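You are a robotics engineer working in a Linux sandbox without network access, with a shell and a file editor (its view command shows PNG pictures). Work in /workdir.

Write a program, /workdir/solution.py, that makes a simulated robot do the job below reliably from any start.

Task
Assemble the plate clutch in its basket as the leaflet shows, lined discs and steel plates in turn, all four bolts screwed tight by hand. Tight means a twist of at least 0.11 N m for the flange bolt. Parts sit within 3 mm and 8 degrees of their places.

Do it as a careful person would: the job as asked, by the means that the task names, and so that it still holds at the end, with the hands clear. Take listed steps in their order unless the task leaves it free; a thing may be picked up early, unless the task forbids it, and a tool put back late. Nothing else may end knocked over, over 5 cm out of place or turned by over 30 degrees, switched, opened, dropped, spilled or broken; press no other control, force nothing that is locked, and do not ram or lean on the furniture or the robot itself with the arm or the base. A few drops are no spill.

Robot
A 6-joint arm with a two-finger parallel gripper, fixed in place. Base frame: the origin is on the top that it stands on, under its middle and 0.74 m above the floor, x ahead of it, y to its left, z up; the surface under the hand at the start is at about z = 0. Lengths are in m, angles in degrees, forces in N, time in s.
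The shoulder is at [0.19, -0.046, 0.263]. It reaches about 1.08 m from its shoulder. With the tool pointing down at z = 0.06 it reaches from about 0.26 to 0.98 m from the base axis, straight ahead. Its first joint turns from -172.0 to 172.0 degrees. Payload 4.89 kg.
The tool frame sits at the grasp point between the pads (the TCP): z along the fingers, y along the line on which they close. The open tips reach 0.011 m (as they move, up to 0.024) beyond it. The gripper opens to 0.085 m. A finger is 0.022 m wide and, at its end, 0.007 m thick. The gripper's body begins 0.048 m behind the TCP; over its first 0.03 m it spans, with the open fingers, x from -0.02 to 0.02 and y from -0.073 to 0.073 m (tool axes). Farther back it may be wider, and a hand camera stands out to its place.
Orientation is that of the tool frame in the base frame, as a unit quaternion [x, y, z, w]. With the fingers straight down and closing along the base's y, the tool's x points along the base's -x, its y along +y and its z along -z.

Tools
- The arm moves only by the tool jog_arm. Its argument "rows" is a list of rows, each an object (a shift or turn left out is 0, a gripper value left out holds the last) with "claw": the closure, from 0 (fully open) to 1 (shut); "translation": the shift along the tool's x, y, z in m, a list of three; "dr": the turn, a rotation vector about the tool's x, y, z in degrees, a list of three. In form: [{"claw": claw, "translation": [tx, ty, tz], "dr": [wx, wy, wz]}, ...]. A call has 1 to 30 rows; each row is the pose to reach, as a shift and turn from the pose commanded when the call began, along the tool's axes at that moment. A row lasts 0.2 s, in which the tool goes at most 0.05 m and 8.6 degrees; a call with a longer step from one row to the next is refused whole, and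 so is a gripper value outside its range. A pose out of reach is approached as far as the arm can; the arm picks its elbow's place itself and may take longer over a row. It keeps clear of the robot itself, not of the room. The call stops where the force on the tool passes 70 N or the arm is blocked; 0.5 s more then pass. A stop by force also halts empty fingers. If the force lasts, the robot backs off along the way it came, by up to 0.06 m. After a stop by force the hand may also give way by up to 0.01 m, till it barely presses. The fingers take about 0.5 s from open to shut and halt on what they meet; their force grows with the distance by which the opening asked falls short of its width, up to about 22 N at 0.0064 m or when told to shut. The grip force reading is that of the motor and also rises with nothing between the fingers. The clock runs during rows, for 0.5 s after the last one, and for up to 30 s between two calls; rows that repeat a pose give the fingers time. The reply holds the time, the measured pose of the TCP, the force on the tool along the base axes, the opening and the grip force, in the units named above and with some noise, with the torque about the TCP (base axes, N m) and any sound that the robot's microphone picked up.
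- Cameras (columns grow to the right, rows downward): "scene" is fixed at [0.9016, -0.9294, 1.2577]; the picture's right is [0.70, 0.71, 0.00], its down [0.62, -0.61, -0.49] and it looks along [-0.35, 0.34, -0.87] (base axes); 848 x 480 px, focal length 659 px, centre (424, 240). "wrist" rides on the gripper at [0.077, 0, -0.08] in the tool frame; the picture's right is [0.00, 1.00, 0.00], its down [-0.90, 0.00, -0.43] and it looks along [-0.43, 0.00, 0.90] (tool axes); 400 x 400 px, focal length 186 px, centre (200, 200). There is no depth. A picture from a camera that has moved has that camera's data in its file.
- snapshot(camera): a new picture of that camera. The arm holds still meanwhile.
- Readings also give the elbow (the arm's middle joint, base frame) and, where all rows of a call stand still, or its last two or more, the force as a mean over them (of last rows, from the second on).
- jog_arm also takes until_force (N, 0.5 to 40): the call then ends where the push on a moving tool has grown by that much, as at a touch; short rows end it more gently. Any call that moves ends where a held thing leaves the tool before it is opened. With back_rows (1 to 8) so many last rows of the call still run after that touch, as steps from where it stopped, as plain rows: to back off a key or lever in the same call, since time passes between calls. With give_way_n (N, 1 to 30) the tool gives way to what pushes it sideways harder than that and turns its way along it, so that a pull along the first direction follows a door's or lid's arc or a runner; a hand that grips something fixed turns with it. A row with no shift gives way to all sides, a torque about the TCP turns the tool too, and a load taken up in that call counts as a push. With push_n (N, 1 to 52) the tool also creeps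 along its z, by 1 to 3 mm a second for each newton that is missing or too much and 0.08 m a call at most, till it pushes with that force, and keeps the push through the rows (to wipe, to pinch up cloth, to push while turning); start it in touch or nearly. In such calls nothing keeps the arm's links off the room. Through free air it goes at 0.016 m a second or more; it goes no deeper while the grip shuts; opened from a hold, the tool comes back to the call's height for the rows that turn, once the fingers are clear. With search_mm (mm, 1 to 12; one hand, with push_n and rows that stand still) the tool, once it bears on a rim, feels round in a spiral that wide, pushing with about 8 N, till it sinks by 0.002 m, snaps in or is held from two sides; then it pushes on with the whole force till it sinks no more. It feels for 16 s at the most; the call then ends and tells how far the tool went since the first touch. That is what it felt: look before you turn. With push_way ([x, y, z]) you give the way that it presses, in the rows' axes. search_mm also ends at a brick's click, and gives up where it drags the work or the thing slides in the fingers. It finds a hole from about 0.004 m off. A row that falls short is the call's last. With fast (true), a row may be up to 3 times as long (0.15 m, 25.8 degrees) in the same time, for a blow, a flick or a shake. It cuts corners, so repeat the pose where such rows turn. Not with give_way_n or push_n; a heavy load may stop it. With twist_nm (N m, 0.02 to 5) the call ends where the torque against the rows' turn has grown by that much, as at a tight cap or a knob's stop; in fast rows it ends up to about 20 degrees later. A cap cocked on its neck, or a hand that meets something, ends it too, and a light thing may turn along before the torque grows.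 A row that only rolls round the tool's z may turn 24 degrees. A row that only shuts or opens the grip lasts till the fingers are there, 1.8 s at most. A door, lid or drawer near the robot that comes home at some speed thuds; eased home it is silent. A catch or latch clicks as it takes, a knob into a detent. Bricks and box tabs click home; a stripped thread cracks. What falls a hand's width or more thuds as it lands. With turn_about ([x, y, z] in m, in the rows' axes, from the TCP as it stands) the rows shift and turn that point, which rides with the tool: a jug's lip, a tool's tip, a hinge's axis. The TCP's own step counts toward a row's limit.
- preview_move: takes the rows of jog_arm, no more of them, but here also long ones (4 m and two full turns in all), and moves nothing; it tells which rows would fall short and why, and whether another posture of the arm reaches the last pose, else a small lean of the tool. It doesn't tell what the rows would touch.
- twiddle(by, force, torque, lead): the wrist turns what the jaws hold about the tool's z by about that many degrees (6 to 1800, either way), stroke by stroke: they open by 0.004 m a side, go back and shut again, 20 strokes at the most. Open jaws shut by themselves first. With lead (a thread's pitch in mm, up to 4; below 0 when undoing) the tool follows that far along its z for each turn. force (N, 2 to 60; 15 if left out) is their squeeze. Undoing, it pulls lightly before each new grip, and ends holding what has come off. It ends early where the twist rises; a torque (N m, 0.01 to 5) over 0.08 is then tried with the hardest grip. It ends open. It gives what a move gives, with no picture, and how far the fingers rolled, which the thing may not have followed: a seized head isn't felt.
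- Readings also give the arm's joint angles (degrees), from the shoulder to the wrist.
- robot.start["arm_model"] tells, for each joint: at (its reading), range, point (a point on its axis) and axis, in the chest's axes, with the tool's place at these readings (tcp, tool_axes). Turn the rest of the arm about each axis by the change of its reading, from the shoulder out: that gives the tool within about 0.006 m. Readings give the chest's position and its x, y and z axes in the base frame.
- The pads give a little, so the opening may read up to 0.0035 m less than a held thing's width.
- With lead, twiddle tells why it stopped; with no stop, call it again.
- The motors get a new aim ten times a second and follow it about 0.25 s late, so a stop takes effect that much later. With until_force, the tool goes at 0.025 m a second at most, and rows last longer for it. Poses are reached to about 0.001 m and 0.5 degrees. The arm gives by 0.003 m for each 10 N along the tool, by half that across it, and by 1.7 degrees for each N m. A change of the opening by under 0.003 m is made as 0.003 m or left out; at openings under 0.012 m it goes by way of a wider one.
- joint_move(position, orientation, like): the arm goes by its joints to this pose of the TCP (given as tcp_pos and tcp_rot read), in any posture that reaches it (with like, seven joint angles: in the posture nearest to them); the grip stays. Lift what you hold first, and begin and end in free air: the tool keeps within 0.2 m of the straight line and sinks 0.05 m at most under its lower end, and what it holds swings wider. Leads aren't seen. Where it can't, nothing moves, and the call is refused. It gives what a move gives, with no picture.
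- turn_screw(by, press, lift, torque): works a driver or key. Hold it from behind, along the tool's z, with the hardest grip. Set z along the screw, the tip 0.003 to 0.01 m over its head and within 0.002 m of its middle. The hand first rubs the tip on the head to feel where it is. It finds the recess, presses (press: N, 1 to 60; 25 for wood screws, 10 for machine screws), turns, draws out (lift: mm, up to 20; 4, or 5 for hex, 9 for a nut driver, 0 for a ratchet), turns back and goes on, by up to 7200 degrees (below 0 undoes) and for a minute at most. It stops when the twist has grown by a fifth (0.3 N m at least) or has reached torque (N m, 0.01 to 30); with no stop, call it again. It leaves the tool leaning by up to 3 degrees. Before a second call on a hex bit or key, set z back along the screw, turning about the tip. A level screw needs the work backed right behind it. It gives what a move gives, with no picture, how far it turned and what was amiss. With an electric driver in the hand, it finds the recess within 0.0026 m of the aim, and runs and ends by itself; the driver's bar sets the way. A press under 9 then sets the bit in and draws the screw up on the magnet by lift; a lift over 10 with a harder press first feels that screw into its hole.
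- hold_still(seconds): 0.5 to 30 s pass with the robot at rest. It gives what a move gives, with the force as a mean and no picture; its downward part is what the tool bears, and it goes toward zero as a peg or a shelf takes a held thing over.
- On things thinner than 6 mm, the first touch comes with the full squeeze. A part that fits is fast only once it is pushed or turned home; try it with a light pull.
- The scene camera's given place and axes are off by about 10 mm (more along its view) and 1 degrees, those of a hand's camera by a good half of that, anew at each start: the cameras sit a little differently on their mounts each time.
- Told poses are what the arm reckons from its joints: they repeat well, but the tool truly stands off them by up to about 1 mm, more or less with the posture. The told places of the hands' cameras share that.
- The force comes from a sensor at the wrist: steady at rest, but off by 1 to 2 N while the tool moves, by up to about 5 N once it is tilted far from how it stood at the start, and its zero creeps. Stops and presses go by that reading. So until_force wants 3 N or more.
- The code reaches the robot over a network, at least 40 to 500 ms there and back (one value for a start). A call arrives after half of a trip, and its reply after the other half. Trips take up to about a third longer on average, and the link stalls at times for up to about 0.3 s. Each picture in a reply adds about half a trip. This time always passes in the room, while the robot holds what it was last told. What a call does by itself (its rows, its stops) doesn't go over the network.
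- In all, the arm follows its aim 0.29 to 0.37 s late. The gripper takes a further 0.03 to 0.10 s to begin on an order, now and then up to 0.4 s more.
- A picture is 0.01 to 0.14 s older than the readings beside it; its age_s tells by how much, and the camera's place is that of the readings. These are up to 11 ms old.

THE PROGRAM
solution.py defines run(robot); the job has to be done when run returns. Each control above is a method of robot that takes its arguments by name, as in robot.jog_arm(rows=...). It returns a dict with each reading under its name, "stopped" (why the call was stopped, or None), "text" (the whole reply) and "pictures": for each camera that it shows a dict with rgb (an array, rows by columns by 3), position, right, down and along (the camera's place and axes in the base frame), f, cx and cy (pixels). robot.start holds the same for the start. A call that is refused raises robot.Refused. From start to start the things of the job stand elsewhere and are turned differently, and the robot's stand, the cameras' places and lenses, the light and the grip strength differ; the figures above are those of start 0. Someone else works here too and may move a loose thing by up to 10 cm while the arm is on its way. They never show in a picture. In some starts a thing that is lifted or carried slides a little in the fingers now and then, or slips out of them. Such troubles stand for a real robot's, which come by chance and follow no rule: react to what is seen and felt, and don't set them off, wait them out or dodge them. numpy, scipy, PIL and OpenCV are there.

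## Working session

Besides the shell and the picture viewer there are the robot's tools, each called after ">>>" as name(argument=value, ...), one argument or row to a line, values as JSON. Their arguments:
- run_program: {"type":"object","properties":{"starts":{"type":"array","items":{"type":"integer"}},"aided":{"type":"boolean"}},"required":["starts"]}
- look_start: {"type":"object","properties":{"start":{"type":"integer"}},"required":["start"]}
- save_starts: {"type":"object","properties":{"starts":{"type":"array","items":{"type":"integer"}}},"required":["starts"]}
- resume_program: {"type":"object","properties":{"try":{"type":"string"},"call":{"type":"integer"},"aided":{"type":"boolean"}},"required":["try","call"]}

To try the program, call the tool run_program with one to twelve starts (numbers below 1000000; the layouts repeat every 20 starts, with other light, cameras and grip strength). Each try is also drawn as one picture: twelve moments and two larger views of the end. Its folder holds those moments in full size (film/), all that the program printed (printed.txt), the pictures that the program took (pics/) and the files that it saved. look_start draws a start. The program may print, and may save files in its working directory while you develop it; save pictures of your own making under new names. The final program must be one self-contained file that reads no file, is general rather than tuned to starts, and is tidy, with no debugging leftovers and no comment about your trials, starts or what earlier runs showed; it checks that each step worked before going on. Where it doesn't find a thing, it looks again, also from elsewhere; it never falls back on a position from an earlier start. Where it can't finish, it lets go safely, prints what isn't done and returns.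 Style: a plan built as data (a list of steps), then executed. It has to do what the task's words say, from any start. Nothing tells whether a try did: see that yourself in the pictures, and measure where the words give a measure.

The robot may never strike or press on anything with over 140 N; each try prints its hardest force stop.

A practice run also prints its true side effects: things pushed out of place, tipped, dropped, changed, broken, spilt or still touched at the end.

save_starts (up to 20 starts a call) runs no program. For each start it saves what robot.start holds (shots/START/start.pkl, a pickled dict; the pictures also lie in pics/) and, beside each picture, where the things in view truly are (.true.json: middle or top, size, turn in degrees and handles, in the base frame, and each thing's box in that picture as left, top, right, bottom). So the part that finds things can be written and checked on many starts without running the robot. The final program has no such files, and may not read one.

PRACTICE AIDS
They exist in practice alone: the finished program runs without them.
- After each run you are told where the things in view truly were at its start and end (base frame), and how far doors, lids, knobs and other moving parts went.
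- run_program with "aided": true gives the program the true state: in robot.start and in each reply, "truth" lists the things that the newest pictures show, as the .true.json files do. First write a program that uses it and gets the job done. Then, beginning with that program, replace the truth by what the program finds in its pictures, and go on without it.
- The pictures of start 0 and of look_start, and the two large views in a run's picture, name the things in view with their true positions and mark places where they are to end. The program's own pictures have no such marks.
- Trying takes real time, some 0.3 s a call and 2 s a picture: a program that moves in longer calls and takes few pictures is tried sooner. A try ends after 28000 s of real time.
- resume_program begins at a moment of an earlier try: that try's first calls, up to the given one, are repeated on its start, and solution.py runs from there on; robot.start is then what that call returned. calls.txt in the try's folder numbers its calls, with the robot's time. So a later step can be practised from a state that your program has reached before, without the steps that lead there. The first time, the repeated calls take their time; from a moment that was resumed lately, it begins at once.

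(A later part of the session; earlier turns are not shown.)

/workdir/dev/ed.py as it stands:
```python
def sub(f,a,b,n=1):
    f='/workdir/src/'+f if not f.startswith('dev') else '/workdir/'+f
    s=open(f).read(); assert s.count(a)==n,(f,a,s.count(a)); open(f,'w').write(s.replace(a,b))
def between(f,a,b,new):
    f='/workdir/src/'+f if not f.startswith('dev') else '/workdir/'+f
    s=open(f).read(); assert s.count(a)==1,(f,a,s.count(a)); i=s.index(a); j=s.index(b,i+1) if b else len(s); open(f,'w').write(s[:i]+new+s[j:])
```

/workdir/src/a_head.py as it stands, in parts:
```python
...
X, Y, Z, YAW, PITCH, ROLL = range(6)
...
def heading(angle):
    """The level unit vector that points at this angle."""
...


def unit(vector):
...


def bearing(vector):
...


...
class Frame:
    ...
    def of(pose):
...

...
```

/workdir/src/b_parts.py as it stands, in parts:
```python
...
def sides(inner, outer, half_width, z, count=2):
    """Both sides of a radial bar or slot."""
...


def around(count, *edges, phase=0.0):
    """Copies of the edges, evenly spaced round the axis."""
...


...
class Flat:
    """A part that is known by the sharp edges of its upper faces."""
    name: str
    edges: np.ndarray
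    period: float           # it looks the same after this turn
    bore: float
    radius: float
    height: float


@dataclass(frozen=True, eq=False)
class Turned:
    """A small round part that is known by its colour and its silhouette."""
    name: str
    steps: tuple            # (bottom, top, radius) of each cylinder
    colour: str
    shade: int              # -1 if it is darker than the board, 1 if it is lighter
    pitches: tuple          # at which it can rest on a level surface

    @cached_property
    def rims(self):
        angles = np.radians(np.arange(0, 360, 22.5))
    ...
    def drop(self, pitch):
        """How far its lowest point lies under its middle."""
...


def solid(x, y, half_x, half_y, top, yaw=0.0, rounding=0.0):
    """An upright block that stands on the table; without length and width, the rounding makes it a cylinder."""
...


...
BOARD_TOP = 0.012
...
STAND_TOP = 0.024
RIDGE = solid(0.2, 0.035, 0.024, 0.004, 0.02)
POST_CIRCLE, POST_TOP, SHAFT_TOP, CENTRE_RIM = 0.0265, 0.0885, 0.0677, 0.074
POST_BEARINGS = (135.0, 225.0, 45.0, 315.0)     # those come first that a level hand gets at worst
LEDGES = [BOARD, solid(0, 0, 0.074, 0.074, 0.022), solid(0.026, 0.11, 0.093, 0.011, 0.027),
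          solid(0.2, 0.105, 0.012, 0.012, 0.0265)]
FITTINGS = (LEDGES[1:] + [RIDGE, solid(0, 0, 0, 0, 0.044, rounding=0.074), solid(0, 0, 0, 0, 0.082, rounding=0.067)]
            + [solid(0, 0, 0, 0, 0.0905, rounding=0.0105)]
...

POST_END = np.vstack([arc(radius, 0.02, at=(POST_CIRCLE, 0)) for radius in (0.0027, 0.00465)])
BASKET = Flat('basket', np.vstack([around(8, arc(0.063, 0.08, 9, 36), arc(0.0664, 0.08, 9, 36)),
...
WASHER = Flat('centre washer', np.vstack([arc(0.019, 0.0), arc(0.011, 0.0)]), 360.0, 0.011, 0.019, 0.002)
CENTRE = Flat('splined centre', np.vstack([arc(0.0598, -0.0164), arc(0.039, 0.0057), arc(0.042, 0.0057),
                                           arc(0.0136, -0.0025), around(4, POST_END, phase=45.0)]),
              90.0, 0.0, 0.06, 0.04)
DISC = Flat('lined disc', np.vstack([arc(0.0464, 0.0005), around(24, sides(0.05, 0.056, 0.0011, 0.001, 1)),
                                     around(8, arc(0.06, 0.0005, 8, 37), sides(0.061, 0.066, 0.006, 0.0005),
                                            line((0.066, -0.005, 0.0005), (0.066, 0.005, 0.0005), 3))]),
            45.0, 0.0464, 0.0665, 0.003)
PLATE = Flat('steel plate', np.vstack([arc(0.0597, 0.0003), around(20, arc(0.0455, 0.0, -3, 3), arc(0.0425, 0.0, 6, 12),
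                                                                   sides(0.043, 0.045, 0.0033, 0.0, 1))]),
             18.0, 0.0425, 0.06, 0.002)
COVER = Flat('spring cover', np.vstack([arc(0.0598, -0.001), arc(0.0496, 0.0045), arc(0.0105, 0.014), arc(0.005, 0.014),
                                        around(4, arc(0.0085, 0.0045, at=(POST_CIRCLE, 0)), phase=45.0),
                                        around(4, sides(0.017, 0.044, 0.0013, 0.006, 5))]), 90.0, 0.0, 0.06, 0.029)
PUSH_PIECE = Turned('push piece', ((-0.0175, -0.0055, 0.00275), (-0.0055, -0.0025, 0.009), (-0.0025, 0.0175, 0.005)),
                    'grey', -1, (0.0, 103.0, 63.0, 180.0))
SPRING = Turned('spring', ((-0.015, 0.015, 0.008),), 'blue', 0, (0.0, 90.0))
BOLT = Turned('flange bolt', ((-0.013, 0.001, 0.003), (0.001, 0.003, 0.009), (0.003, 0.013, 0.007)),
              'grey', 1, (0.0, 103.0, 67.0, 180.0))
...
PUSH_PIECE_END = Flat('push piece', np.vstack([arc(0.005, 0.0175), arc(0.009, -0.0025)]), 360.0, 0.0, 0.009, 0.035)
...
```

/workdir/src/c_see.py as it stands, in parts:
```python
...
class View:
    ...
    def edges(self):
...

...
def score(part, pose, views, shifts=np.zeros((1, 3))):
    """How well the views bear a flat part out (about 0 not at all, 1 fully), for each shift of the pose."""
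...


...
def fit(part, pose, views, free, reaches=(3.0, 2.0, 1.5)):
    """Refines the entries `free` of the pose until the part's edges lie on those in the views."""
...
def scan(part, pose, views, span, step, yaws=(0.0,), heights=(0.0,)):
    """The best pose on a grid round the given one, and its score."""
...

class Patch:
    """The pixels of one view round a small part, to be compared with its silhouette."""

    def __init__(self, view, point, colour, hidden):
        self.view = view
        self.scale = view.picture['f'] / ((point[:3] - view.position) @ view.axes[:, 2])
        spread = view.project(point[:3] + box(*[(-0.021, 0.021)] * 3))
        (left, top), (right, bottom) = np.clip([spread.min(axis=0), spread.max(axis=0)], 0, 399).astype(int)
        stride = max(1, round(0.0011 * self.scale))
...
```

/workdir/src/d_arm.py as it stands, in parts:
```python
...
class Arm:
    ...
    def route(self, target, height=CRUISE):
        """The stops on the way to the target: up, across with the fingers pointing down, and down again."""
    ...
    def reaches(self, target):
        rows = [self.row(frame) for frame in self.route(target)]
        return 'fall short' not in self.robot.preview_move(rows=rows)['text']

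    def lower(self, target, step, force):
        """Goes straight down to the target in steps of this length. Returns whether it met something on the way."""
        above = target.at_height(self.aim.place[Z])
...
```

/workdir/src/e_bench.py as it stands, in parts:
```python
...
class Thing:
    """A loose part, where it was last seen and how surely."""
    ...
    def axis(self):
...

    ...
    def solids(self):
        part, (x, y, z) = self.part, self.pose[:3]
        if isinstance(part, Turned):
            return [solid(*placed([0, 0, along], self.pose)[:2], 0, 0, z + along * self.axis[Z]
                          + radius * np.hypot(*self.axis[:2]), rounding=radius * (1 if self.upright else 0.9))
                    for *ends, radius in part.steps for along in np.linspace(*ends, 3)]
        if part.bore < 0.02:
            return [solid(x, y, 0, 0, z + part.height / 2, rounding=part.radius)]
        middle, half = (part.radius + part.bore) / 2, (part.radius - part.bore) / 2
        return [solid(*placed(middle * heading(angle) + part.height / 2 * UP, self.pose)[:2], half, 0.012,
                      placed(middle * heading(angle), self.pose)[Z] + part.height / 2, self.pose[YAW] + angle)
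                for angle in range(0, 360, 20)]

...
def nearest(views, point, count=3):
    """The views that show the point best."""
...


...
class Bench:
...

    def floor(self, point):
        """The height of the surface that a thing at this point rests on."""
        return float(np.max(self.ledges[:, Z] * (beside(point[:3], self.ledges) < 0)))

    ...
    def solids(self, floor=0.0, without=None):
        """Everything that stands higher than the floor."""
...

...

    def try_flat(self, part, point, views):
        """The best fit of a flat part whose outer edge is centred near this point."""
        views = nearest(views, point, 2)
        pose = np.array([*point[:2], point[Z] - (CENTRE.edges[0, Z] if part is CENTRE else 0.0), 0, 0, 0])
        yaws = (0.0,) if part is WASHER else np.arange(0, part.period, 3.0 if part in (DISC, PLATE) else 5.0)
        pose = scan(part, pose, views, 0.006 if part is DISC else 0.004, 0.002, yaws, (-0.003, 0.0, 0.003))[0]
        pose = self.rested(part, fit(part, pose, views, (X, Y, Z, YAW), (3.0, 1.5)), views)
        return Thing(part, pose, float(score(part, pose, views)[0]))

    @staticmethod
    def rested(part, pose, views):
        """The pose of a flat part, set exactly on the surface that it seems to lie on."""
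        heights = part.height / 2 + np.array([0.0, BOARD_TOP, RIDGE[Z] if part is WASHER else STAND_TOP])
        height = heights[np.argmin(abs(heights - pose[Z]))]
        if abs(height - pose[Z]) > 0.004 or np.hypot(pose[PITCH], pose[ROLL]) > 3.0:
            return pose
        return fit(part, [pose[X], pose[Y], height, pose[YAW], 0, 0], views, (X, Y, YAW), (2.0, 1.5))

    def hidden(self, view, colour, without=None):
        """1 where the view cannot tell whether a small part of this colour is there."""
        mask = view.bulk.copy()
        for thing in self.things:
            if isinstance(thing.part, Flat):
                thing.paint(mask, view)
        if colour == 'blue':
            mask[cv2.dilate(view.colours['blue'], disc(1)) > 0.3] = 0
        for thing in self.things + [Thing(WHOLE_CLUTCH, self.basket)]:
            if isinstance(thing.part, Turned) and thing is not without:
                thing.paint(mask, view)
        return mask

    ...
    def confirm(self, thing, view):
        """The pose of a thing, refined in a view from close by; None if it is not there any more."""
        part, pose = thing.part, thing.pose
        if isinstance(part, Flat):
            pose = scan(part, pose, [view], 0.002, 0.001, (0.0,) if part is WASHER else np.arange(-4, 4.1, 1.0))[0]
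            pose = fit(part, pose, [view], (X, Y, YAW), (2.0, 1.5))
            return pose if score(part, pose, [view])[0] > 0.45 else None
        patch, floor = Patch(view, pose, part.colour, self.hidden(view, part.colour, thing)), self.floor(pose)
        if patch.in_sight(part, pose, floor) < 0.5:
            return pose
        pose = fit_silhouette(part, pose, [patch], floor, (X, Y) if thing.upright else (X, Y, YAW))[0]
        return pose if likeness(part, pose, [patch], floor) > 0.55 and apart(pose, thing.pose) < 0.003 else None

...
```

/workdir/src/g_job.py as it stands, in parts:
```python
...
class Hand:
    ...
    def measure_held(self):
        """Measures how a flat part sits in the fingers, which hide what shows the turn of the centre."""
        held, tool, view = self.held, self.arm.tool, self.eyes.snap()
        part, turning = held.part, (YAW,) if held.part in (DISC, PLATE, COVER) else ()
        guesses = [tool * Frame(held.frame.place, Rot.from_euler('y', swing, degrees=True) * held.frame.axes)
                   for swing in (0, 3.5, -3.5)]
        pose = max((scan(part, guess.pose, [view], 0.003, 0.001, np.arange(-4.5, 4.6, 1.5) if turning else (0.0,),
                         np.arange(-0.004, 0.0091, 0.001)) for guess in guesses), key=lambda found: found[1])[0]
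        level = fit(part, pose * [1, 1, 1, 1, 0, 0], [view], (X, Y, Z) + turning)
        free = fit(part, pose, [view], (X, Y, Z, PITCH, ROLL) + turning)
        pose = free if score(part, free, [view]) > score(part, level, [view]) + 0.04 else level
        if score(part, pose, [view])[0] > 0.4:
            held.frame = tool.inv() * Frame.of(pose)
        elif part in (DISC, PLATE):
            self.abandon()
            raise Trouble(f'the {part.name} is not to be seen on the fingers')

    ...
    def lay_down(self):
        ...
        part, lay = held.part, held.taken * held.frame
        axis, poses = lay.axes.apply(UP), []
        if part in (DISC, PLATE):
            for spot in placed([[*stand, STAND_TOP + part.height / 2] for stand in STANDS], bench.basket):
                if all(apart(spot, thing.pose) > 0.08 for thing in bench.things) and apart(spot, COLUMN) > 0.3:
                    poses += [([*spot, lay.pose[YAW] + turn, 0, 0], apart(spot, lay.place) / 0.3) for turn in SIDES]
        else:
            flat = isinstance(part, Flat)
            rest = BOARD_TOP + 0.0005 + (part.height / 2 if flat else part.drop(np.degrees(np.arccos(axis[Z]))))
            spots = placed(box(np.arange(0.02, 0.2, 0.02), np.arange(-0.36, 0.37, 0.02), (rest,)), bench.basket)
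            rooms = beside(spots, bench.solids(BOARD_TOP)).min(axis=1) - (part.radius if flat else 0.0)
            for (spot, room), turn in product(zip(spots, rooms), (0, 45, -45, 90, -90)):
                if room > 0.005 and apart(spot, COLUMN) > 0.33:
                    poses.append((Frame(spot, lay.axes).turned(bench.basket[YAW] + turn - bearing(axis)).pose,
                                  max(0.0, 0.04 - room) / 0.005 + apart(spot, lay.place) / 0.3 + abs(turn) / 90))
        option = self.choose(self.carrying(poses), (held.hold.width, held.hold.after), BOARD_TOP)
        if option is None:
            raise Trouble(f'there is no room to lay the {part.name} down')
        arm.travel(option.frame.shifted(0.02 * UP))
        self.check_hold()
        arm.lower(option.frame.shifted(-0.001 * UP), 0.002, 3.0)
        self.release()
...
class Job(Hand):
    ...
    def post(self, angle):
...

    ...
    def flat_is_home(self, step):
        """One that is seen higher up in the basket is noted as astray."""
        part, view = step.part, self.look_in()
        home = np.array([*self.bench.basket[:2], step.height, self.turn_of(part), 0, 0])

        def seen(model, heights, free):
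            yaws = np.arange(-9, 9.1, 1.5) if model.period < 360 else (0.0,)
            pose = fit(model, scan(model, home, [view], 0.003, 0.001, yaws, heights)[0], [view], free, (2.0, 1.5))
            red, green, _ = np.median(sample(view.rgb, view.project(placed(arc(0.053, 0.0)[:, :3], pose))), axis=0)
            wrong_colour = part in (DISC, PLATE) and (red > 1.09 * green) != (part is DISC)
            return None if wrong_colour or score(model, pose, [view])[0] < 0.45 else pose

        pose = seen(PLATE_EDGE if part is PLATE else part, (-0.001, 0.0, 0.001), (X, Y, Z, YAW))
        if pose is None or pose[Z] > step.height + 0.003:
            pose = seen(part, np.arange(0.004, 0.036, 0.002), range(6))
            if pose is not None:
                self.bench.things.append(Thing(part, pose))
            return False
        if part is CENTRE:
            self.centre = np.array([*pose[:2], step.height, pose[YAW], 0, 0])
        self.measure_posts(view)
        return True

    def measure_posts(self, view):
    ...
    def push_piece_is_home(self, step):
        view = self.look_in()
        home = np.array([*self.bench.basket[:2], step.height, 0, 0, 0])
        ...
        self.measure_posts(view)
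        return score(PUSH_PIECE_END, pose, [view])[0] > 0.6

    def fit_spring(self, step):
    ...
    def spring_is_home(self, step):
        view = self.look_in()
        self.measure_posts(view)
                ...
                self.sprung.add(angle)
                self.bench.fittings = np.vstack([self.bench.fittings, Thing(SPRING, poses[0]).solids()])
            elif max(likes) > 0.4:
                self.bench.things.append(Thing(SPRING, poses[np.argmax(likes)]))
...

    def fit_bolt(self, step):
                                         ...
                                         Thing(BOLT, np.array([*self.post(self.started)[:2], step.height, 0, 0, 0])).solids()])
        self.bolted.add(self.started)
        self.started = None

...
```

```bash
cd /workdir && python3 - <<'E'
exec(open('dev/ed.py').read())
# parts
sub('b_parts.py',"""    radius: float
    height: float


@dataclass(frozen=True, eq=False)
class Turned:""","""    radius: float
    height: float
    profile: tuple = ()     # (radius, top) of each step, if it is not just a ring or a disc

    @property
    def turning(self):
        \"\"\"The entries of its pose that tell its turn: none for a plain round part.\"\"\"
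        return (YAW,) if self.period < 360 else ()

    def turns(self, span, step):
        return np.arange(-span, span + step / 2, step) if self.turning else (0.0,)


@dataclass(frozen=True, eq=False)
class Turned:""")
between('b_parts.py',"FITTINGS = (","POST_END =",'''FITTINGS = (LEDGES[1:] + [RIDGE, solid(0, 0, 0, 0, 0.044, rounding=0.074), solid(0, 0, 0, 0, SHAFT_TOP, rounding=0.067)]
            + [solid(*(0.053 * heading(angle))[:2], 0.013, 0.013, 0.082, angle) for angle in np.arange(0, 360, 22.5)]
            + [solid(*(POST_CIRCLE * heading(angle))[:2], 0, 0, POST_TOP, rounding=0.0047) for angle in POST_BEARINGS]
            + [solid(x, -0.11, 0, 0, 0.022, rounding=0.0045) for x in (-0.067, -0.019, 0.029, 0.077)]
            + [solid(*(0.052 * heading(angle))[:2] + stand, 0.014, 0.0055, STAND_TOP, angle)
               for stand in STANDS for angle in (60, 180, 300)])

''')
sub('b_parts.py',"90.0, 0.0, 0.06, 0.04)","90.0, 0.0, 0.06, 0.04, ((0.06, -0.016), (0.0455, 0.006), (0.0315, 0.0205)))")
sub('b_parts.py',"around(4, sides(0.017, 0.044, 0.0013, 0.006, 5))]), 90.0, 0.0, 0.06, 0.029)","around(4, sides(0.017, 0.044, 0.0013, 0.006, 5))]),\n             90.0, 0.0, 0.06, 0.029, ((0.06, -0.0005), (0.05, 0.007), (0.0105, 0.0145)))")
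sub('e_bench.py',"""            return [solid(x, y, 0, 0, z + part.height / 2, rounding=part.radius)]""","""            return [solid(x, y, 0, 0, z + top + radius * np.hypot(*self.axis[:2]), rounding=radius)
                    for radius, top in part.profile or ((part.radius, part.height / 2),)]""")
between('e_bench.py',"    def try_flat(","    def hidden(",'''    def try_flat(self, part, point, views):
        """The best fit of a flat part whose outer edge is centred near this point."""
        views = nearest(views, point, 2)
        pose = np.array([*point[:2], point[Z] - (CENTRE.edges[0, Z] if part is CENTRE else 0.0), self.basket[YAW], 0, 0])
        pose = scan(part, pose, views, 0.006 if part is DISC else 0.004, 0.002,
                    part.turns(part.period / 2, 3.0 if part in (DISC, PLATE) else 5.0), (-0.003, 0.0, 0.003))[0]
        level = self.rested(part, fit(part, pose, views, (X, Y, Z) + part.turning, (3.0, 1.5)), views)
        pose = plainer(part, level, fit(part, pose, views, (X, Y, Z, PITCH, ROLL) + part.turning, (4.0, 3.0, 1.5)), views)
        return Thing(part, pose, float(score(part, pose, views)[0]))

    @staticmethod
    def rested(part, pose, views):
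        """The pose of a level flat part, set exactly on the surface that it seems to lie on."""
        heights = part.height / 2 + np.array([0.0, BOARD_TOP, RIDGE[Z] if part is WASHER else STAND_TOP])
        height = heights[np.argmin(abs(heights - pose[Z]))]
        if abs(height - pose[Z]) > 0.004:
            return pose
        return fit(part, [pose[X], pose[Y], height, pose[YAW], 0, 0], views, (X, Y) + part.turning, (2.0, 1.5))

''')
sub('e_bench.py',"""            pose = scan(part, pose, [view], 0.002, 0.001, (0.0,) if part is WASHER else np.arange(-4, 4.1, 1.0))[0]
            pose = fit(part, pose, [view], (X, Y, YAW), (2.0, 1.5))
""","""            pose = scan(part, pose, [view], 0.002, 0.001, part.turns(4, 1))[0]
            pose = fit(part, pose, [view], (X, Y) + part.turning, (2.0, 1.5))
""")
sub('c_see.py',"class Patch:",'''def plainer(part, level, tilted, views):
    """The level pose, unless the tilted one explains the views clearly better."""
    return tilted if score(part, tilted, views) > score(part, level, views) + 0.04 else level


class Patch:''')
sub('g_job.py',"""        part, turning = held.part, (YAW,) if held.part in (DISC, PLATE, COVER) else ()
""","""        part, turning = held.part, () if held.part is CENTRE else held.part.turning
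""")
sub('g_job.py',"np.arange(-4.5, 4.6, 1.5) if turning else (0.0,)","part.turns(4.5 * len(turning), 1.5)")
sub('g_job.py',"""        free = fit(part, pose, [view], (X, Y, Z, PITCH, ROLL) + turning)
        pose = free if score(part, free, [view]) > score(part, level, [view]) + 0.04 else level
""","""        pose = plainer(part, level, fit(part, pose, [view], (X, Y, Z, PITCH, ROLL) + turning), [view])
""")
sub('g_job.py',"""            yaws = np.arange(-9, 9.1, 1.5) if model.period < 360 else (0.0,)
            pose = fit(model, scan(model, home, [view], 0.003, 0.001, yaws, heights)[0], [view], free, (2.0, 1.5))
""","""            pose = scan(model, home, [view], 0.003, 0.001, model.turns(9, 1.5), heights)[0]
            pose = fit(model, pose, [view], free + model.turning, (2.0, 1.5))
""")
sub('g_job.py',"(-0.001, 0.0, 0.001), (X, Y, Z, YAW))","(-0.001, 0.0, 0.001), (X, Y, Z))")
sub('g_job.py',"np.arange(0.004, 0.036, 0.002), range(6))","np.arange(0.004, 0.036, 0.002), (X, Y, Z, PITCH, ROLL))")
sub('g_job.py',"""            self.centre = np.array([*pose[:2], step.height, pose[YAW], 0, 0])
""","""            self.centre = np.array([*pose[:2], step.height, pose[YAW], 0, 0])
        if part is COVER:
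            self.bench.fix(Thing(COVER, home))
""")
sub('g_job.py',"        return score(PUSH_PIECE_END, pose, [view])[0] > 0.6\n","""        if score(PUSH_PIECE_END, pose, [view])[0] < 0.6:
            return False
        self.bench.fix(Thing(PUSH_PIECE, home))
        return True
""")
sub('g_job.py',"self.bench.fittings = np.vstack([self.bench.fittings, Thing(SPRING, poses[0]).solids()])","self.bench.fix(Thing(SPRING, poses[0]))")
between('g_job.py',"        self.bench.fittings = np.vstack([self.bench.fittings,\n","        self.bolted.add","        self.bench.fix(Thing(BOLT, np.array([*self.post(self.started)[:2], step.height, 0, 0, 0])))\n")
sub('e_bench.py',"    def floor(self, point):",'''    def fix(self, thing):
        """Notes a part that is home as one more thing to keep clear of."""
        self.fittings = np.vstack([self.fittings, thing.solids()])

    def floor(self, point):''')
sub('g_job.py',"part.drop(np.degrees(np.arccos(axis[Z]))))","part.drop(np.degrees(np.arccos(np.clip(axis[Z], -1, 1)))))")
sub('g_job.py',"""            for (spot, room), turn in product(""","""            facing = bearing(axis) if abs(axis[Z]) < 0.9 else held.taken.side
            for (spot, room), turn in product(""")
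sub('g_job.py',"turn - bearing(axis)).pose","turn - facing).pose")
sub('d_arm.py',"""        rows = [self.row(frame) for frame in self.route(target)]
""","""        rows = [self.row(frame) for frame in self.route(target)]
        for last, row in zip(rows, rows[1:]):
            turn = np.array(row['dr'])
            row['dr'] = min(turn, turn - 360 * unit(turn), key=lambda same: np.linalg.norm(same - last['dr'])).tolist()
""")
E
cat dev/t5.py | head -50
```

```text
from lib import *
import time
class FakeRobot:
    def __init__(s,b):
        f=Frame.tool([b[0],b[1],0.165],0); j1=bearing(f.place-COLUMN)-np.degrees(np.arcsin(0.133/apart(f.place,COLUMN)))
        s.start=dict(tcp_pos=f.place,tcp_rot=f.axes.as_quat(),width=0.05); s.start['joint angles']=[0]*6+[wrap(j1+180)]
    def preview_move(s,rows): return dict(text='')
for d in [RUNS[int(a)] for a in sys.argv[1:]]:
    I,vs=survey_views(d); j=Job(FakeRobot(I['basket'])); b=j.bench=Bench(I['basket']); b.map_table(vs); b.refresh(vs); j.centre=b.basket+[0,0,0.068,0,0,0]
    out=[]; T0=time.time()
    b.things=[t for t in b.things if t.part is BOLT]
    for t in b.things:
        fl=b.floor(t.pose)
        for g in (fitting_grasps,shifting_grasps):
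            o=j.choose(g(t,fl),floor=fl,without=t)
            if o: break
        if o is None: out.append(f'{t.part.name} NONE {t.pose}'); continue
        room=clearance(o.frame,(o.hold.before,o.hold.width),b.solids(fl,t),fl)*1000
        s=f'{(Frame.of(b.basket).inv().apply(t.pose[:3])*1000).round()} y{t.pose[3]:.0f}{"" if t.upright else " lying"}{" SHIFT" if g is shifting_grasps else ""} s{wrap(o.frame.side):.0f} l{o.frame.tilt:.0f} a{o.awkward:.1f} r{room:.1f}'
        if isinstance(t.part,Turned) and not t.upright and g is fitting_grasps:
            j.held=Held(t.part,in_hand(t.part,t.pose,o.frame),o.hold,o.frame); seat=SEATS[t.part]; hs=np.linspace(seat.let_go,seat.caught-0.0015,4)
            p=j.choose(j.carrying(([*j.post(a)[:2],z,y,0,0],(z-hs[0])/0.006) for a in POST_BEARINGS for z in hs for y in SIDES),(o.hold.width,o.hold.after))
            s+=' -> '+(f'post{j.nearest_post(p.pose):.0f} z{p.pose[Z]:.4f} s{wrap(p.frame.side):.0f} l{p.frame.tilt:.0f} r{1000*clearance(p.frame,(o.hold.after,),b.solids(),0):.1f}' if p else 'NONE')
        if not t.upright: out.append(s)
    print(d[-3:],'%.0fs'%(time.time()-T0),*out,sep=' | ')
```

```bash
cd /workdir && wc -l src/* && cat dev/build.sh && cat src/a_head.py src/b_parts.py
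```

```text
  141 src/a_head.py
  146 src/b_parts.py
  295 src/c_see.py
  221 src/d_arm.py
  255 src/e_bench.py
  126 src/f_grasp.py
  455 src/g_job.py
   53 src/h_plan.py
 1692 total
#!/bin/bash
# usage: build.sh [python line appended to the practice build] | build.sh final
cd /workdir
if [ "$1" = final ]; then cat src/*.py > solution.py; else cat src/*.py dev/wrap.py > solution.py; echo "$1" >> solution.py; fi
python3 -m py_compile solution.py && rm -rf __pycache__ && wc -l solution.py
"""Assembles the plate clutch: washer, splined centre, discs and plates in turn, push piece, cover, springs, bolts.

The scene camera finds the board. The hand camera is calibrated on the basket and then measures every part by
fitting its known edges. Lengths are in m and angles in degrees. The pose of a part is [x, y, z, yaw, pitch, roll]
of its middle in the base frame.
"""
from contextlib import suppress
from dataclasses import dataclass
from functools import cache, cached_property
from itertools import product

import cv2
import numpy as np
from scipy.optimize import least_squares
from scipy.spatial.transform import Rotation as Rot

X, Y, Z, YAW, PITCH, ROLL = range(6)
UP = np.array([0.0, 0.0, 1.0])


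# ---------------------------------------------------------------- geometry

def heading(angle):
    """The level unit vector that points at this angle."""
    return np.array([np.cos(np.radians(angle)), np.sin(np.radians(angle)), 0.0])


def unit(vector):
    return vector / (np.linalg.norm(vector) + 1e-12)


def bearing(vector):
    return float(np.degrees(np.arctan2(vector[1], vector[0])))


def wrap(angle, period=360.0):
    return (angle + period / 2) % period - period / 2


def apart(a, b):
    """The level distance between two points or poses."""
    return float(np.hypot(a[X] - b[X], a[Y] - b[Y]))


def axes_of(pose):
    return Rot.from_euler('ZYX', pose[YAW:], degrees=True)


def placed(points, pose):
    """Points of a part, in the base frame."""
    return np.asarray(points) @ axes_of(pose).as_matrix().T + pose[:3]


@dataclass(frozen=True, eq=False)
class Frame:
    """The place and axes of the tool or of a part."""
    place: np.ndarray
    axes: Rot

    @staticmethod
    def of(pose):
        return Frame(np.array(pose[:3], float), axes_of(pose))

    @staticmethod
    def tool(place, side, lean=0.0):
        """Fingers down, the hand camera toward the bearing `side`; a positive lean lays the wrist over to that side."""
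        return Frame(np.array(place, float), Rot.from_euler('ZY', [side + 180.0, 180.0 - lean], degrees=True))

    @property
    def pose(self):
        (xx, _, _), (xy, _, _), (xz, yz, zz) = self.axes.as_matrix()
        return np.append(self.place, np.degrees([np.arctan2(xy, xx), np.arctan2(-xz, np.hypot(xx, xy)),
                                                 np.arctan2(yz, zz)]))

    @property
    def side(self):
        return bearing(self.axes.apply([0, 1, 0])) + 90.0

    @property
    def tilt(self):
        """How far its z axis is off the vertical."""
        return float(np.degrees(np.arccos(min(1.0, abs(self.axes.apply(UP)[Z])))))

    def __mul__(self, other):
        return Frame(self.apply(other.place), self.axes * other.axes)

    def inv(self):
        return Frame(-self.axes.inv().apply(self.place), self.axes.inv())

    def apply(self, points):
        return self.axes.apply(points) + self.place

    def shifted(self, shift):
        return Frame(self.place + shift, self.axes)

    def at_height(self, z):
        return self.shifted((z - self.place[Z]) * UP)

    def turned(self, angle):
        return Frame(self.place, Rot.from_euler('z', angle, degrees=True) * self.axes)

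    def toward(self, other, share):
        return Frame(self.place + share * (other.place - self.place),
                     self.axes * Rot.from_rotvec(share * (self.axes.inv() * other.axes).as_rotvec()))

    def angle_to(self, other):
        return float(np.degrees((self.axes.inv() * other.axes).magnitude()))


def fingertip(width):
    """How far the fingertips reach beyond the TCP at this opening."""
    return float(np.sqrt(0.0576 ** 2 - (width / 2 - 0.0054) ** 2) - 0.0331)


def box(xs, ys, zs):
    return np.array(list(product(xs, ys, zs)), float)


def gripper_hulls(width):
    """The corners of convex pieces that make up the gripper, in the tool frame."""
    end, gap = fingertip(width), width / 2
    pad = box((-0.011, 0.011), (gap, gap + 0.007), (end,))
    back = box((-0.011, 0.011), (gap, gap + 0.014), (end - 0.012, end - 0.038))
    inner = [box((-0.0195, 0.0195), (gap + 0.001, gap + 0.014), (end - 0.039,)),
             box((-0.0195, 0.0195), (0.006, 0.022), (-0.078,))]
    outer = [box((-0.0135, 0.0135), (gap + 0.01, gap + 0.03), (end - 0.044,)),
             box((-0.0135, 0.0135), (0.04, 0.048 + 0.6 * gap), (-0.065, -0.078))]
    pieces = [np.vstack(piece) for piece in ([pad, back], inner, outer)]
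    body = np.vstack([box((-0.02, 0.02), (-0.035, 0.035), (-0.048,)), box((-0.038, 0.038), (-0.038, 0.038), (-0.08,))])
    return pieces + [piece * [1, -1, 1] for piece in pieces] + [body]


@cache
def hand_points(width):
    """Points all over the gripper, its camera and the wrist, in the tool frame."""
    hulls = gripper_hulls(width) + [box((0.03, 0.1), (-0.045, 0.045), (-0.06, -0.1)),
                                    box((-0.042, 0.042), (-0.042, 0.042), (-0.1, -0.3))]
    between = [hull[:, None] * share + hull * (1 - share) for hull in hulls for share in (0.25, 0.5)]
    return np.unique(np.vstack([points.reshape(-1, 3) for points in between]).round(4), axis=0)


# ---------------------------------------------------------------- the parts

def arc(radius, z, start=0.0, end=360.0, at=(0.0, 0.0)):
    """Edge points (place and direction) along a level arc."""
    count = max(2, round(np.radians(end - start) * np.sqrt(radius / 0.0005)))
    angle = np.radians(start + (np.arange(count) + 0.5) * (end - start) / count)
    cos, sin = np.cos(angle), np.sin(angle)
    return np.column_stack([at[0] + radius * cos, at[1] + radius * sin, 0 * cos + z, -sin, cos, 0 * cos])


def line(start, end, count):
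    """Edge points (place and direction) along a straight line."""
    start, way = np.array(start, float), np.subtract(end, start)
    places = start + np.outer((np.arange(count) + 0.5) / count, way)
    return np.hstack([places, np.tile(way / np.linalg.norm(way), (count, 1))])


def sides(inner, outer, half_width, z, count=2):
    """Both sides of a radial bar or slot."""
    return np.vstack([line((inner, y, z), (outer, y, z), count) for y in (-half_width, half_width)])


def around(count, *edges, phase=0.0):
    """Copies of the edges, evenly spaced round the axis."""
    flat = np.vstack(edges).reshape(-1, 3)
    turns = [Rot.from_euler('z', phase + 360.0 * k / count, degrees=True) for k in range(count)]
    return np.vstack([turn.apply(flat).reshape(-1, 6) for turn in turns])


@dataclass(frozen=True, eq=False)
class Flat:
    """A part that is known by the sharp edges of its upper faces."""
    name: str
    edges: np.ndarray
    period: float           # it looks the same after this turn
    bore: float
    radius: float
    height: float
    profile: tuple = ()     # (radius, top) of each step, if it is not just a ring or a disc

    @property
    def turning(self):
        """The entries of its pose that tell its turn: none for a plain round part."""
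        return (YAW,) if self.period < 360 else ()

    def turns(self, span, step):
        return np.arange(-span, span + step / 2, step) if self.turning else (0.0,)


@dataclass(frozen=True, eq=False)
class Turned:
    """A small round part that is known by its colour and its silhouette."""
    name: str
    steps: tuple            # (bottom, top, radius) of each cylinder
    colour: str
    shade: int              # -1 if it is darker than the board, 1 if it is lighter
    pitches: tuple          # at which it can rest on a level surface

    @cached_property
    def rims(self):
        angles = np.radians(np.arange(0, 360, 22.5))
        return np.array([[(radius * np.cos(angle), radius * np.sin(angle), z) for z in ends for angle in angles]
                         for *ends, radius in self.steps])

    @property
    def height(self):
        return 2 * self.steps[-1][1]

    @property
    def centroid(self):
        """The middle of its silhouette from the side, along its axis."""
        bottom, top, radius = np.transpose(self.steps)
        return float(np.average((bottom + top) / 2, weights=(top - bottom) * radius))

    def drop(self, pitch):
        """How far its lowest point lies under its middle."""
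        return float(-placed(self.rims, [0, 0, 0, 0, pitch, 0])[..., Z].min())


def solid(x, y, half_x, half_y, top, yaw=0.0, rounding=0.0):
    """An upright block that stands on the table; without length and width, the rounding makes it a cylinder."""
    return np.array([x, y, top, yaw, half_x, half_y, rounding])


def beside(points, solids):
    """How far each point lies beside each solid, in plan (below 0 inside)."""
    x, y, _, yaw, half_x, half_y, rounding = np.transpose(solids)
    dx, dy = points[..., X, None] - x, points[..., Y, None] - y
    cos, sin = np.cos(np.radians(yaw)), np.sin(np.radians(yaw))
    u, v = abs(dx * cos + dy * sin) - half_x, abs(dy * cos - dx * sin) - half_y
    return np.hypot(np.maximum(u, 0), np.maximum(v, 0)) + np.minimum(np.maximum(u, v), 0) - rounding


def gaps(points, solids):
    """How far each point is from the nearest solid (below 0 inside)."""
    level, above = beside(points, solids), points[..., Z, None] - solids[:, Z]
    return (np.hypot(np.maximum(level, 0), np.maximum(above, 0)) + np.minimum(np.maximum(level, above), 0)).min(axis=-1)


# The board and its fittings, measured from the basket's axis along the board's edges.
BOARD_TOP = 0.012
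BOARD = solid(0.078, 0.015, 0.17, 0.43, BOARD_TOP)
STANDS = [(x, y) for x in (-0.01, 0.16) for y in (-0.355, -0.211, 0.211, 0.355) if x < 0 or y < 0.3]
STAND_TOP = 0.024
RIDGE = solid(0.2, 0.035, 0.024, 0.004, 0.02)
POST_CIRCLE, POST_TOP, SHAFT_TOP, CENTRE_RIM = 0.0265, 0.0885, 0.0677, 0.074
POST_BEARINGS = (135.0, 225.0, 45.0, 315.0)     # those come first that a level hand gets at worst
LEDGES = [BOARD, solid(0, 0, 0.074, 0.074, 0.022), solid(0.026, 0.11, 0.093, 0.011, 0.027),
          solid(0.2, 0.105, 0.012, 0.012, 0.0265)]
FITTINGS = (LEDGES[1:] + [RIDGE, solid(0, 0, 0, 0, 0.044, rounding=0.074), solid(0, 0, 0, 0, SHAFT_TOP, rounding=0.067)]
            + [solid(*(0.053 * heading(angle))[:2], 0.013, 0.013, 0.082, angle) for angle in np.arange(0, 360, 22.5)]
            + [solid(*(POST_CIRCLE * heading(angle))[:2], 0, 0, POST_TOP, rounding=0.0047) for angle in POST_BEARINGS]
            + [solid(x, -0.11, 0, 0, 0.022, rounding=0.0045) for x in (-0.067, -0.019, 0.029, 0.077)]
            + [solid(*(0.052 * heading(angle))[:2] + stand, 0.014, 0.0055, STAND_TOP, angle)
               for stand in STANDS for angle in (60, 180, 300)])

POST_END = np.vstack([arc(radius, 0.02, at=(POST_CIRCLE, 0)) for radius in (0.0027, 0.00465)])
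BASKET = Flat('basket', np.vstack([around(8, arc(0.063, 0.08, 9, 36), arc(0.0664, 0.08, 9, 36)),
                                   around(8, arc(0.0035, 0.0455, at=(0.04, 0))),
                                   arc(0.003, SHAFT_TOP), arc(0.008, SHAFT_TOP)]), 45.0, 0.0, 0.073, 0.082)
WASHER = Flat('centre washer', np.vstack([arc(0.019, 0.0), arc(0.011, 0.0)]), 360.0, 0.011, 0.019, 0.002)
CENTRE = Flat('splined centre', np.vstack([arc(0.0598, -0.0164), arc(0.039, 0.0057), arc(0.042, 0.0057),
                                           arc(0.0136, -0.0025), around(4, POST_END, phase=45.0)]),
              90.0, 0.0, 0.06, 0.04, ((0.06, -0.016), (0.0455, 0.006), (0.0315, 0.0205)))
DISC = Flat('lined disc', np.vstack([arc(0.0464, 0.0005), around(24, sides(0.05, 0.056, 0.0011, 0.001, 1)),
                                     around(8, arc(0.06, 0.0005, 8, 37), sides(0.061, 0.066, 0.006, 0.0005),
                                            line((0.066, -0.005, 0.0005), (0.066, 0.005, 0.0005), 3))]),
            45.0, 0.0464, 0.0665, 0.003)
PLATE = Flat('steel plate', np.vstack([arc(0.0597, 0.0003), around(20, arc(0.0455, 0.0, -3, 3), arc(0.0425, 0.0, 6, 12),
                                                                   sides(0.043, 0.045, 0.0033, 0.0, 1))]),
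             18.0, 0.0425, 0.06, 0.002)
COVER = Flat('spring cover', np.vstack([arc(0.0598, -0.001), arc(0.0496, 0.0045), arc(0.0105, 0.014), arc(0.005, 0.014),
                                        around(4, arc(0.0085, 0.0045, at=(POST_CIRCLE, 0)), phase=45.0),
                                        around(4, sides(0.017, 0.044, 0.0013, 0.006, 5))]),
             90.0, 0.0, 0.06, 0.029, ((0.06, -0.0005), (0.05, 0.007), (0.0105, 0.0145)))
PUSH_PIECE = Turned('push piece', ((-0.0175, -0.0055, 0.00275), (-0.0055, -0.0025, 0.009), (-0.0025, 0.0175, 0.005)),
                    'grey', -1, (0.0, 103.0, 63.0, 180.0))
SPRING = Turned('spring', ((-0.015, 0.015, 0.008),), 'blue', 0, (0.0, 90.0))
BOLT = Turned('flange bolt', ((-0.013, 0.001, 0.003), (0.001, 0.003, 0.009), (0.003, 0.013, 0.007)),
              'grey', 1, (0.0, 103.0, 67.0, 180.0))
PLATE_EDGE = Flat('steel plate', arc(0.0597, 0.0003), 360.0, 0.0, 0.06, 0.002)     # its teeth are hidden once it is in
PUSH_PIECE_END = Flat('push piece', np.vstack([arc(0.005, 0.0175), arc(0.009, -0.0025)]), 360.0, 0.0, 0.009, 0.035)
WHOLE_CLUTCH = Turned('clutch', ((0.03, 0.082, 0.068), (0.082, 0.108, 0.036)), 'grey', 0, ())
SOCKETS = {BOLT: [(x, 0.11, 0.026) for x in (-0.047, 0.001, 0.049, 0.097)], PUSH_PIECE: [(0.2, 0.105, 0.032)]}
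```

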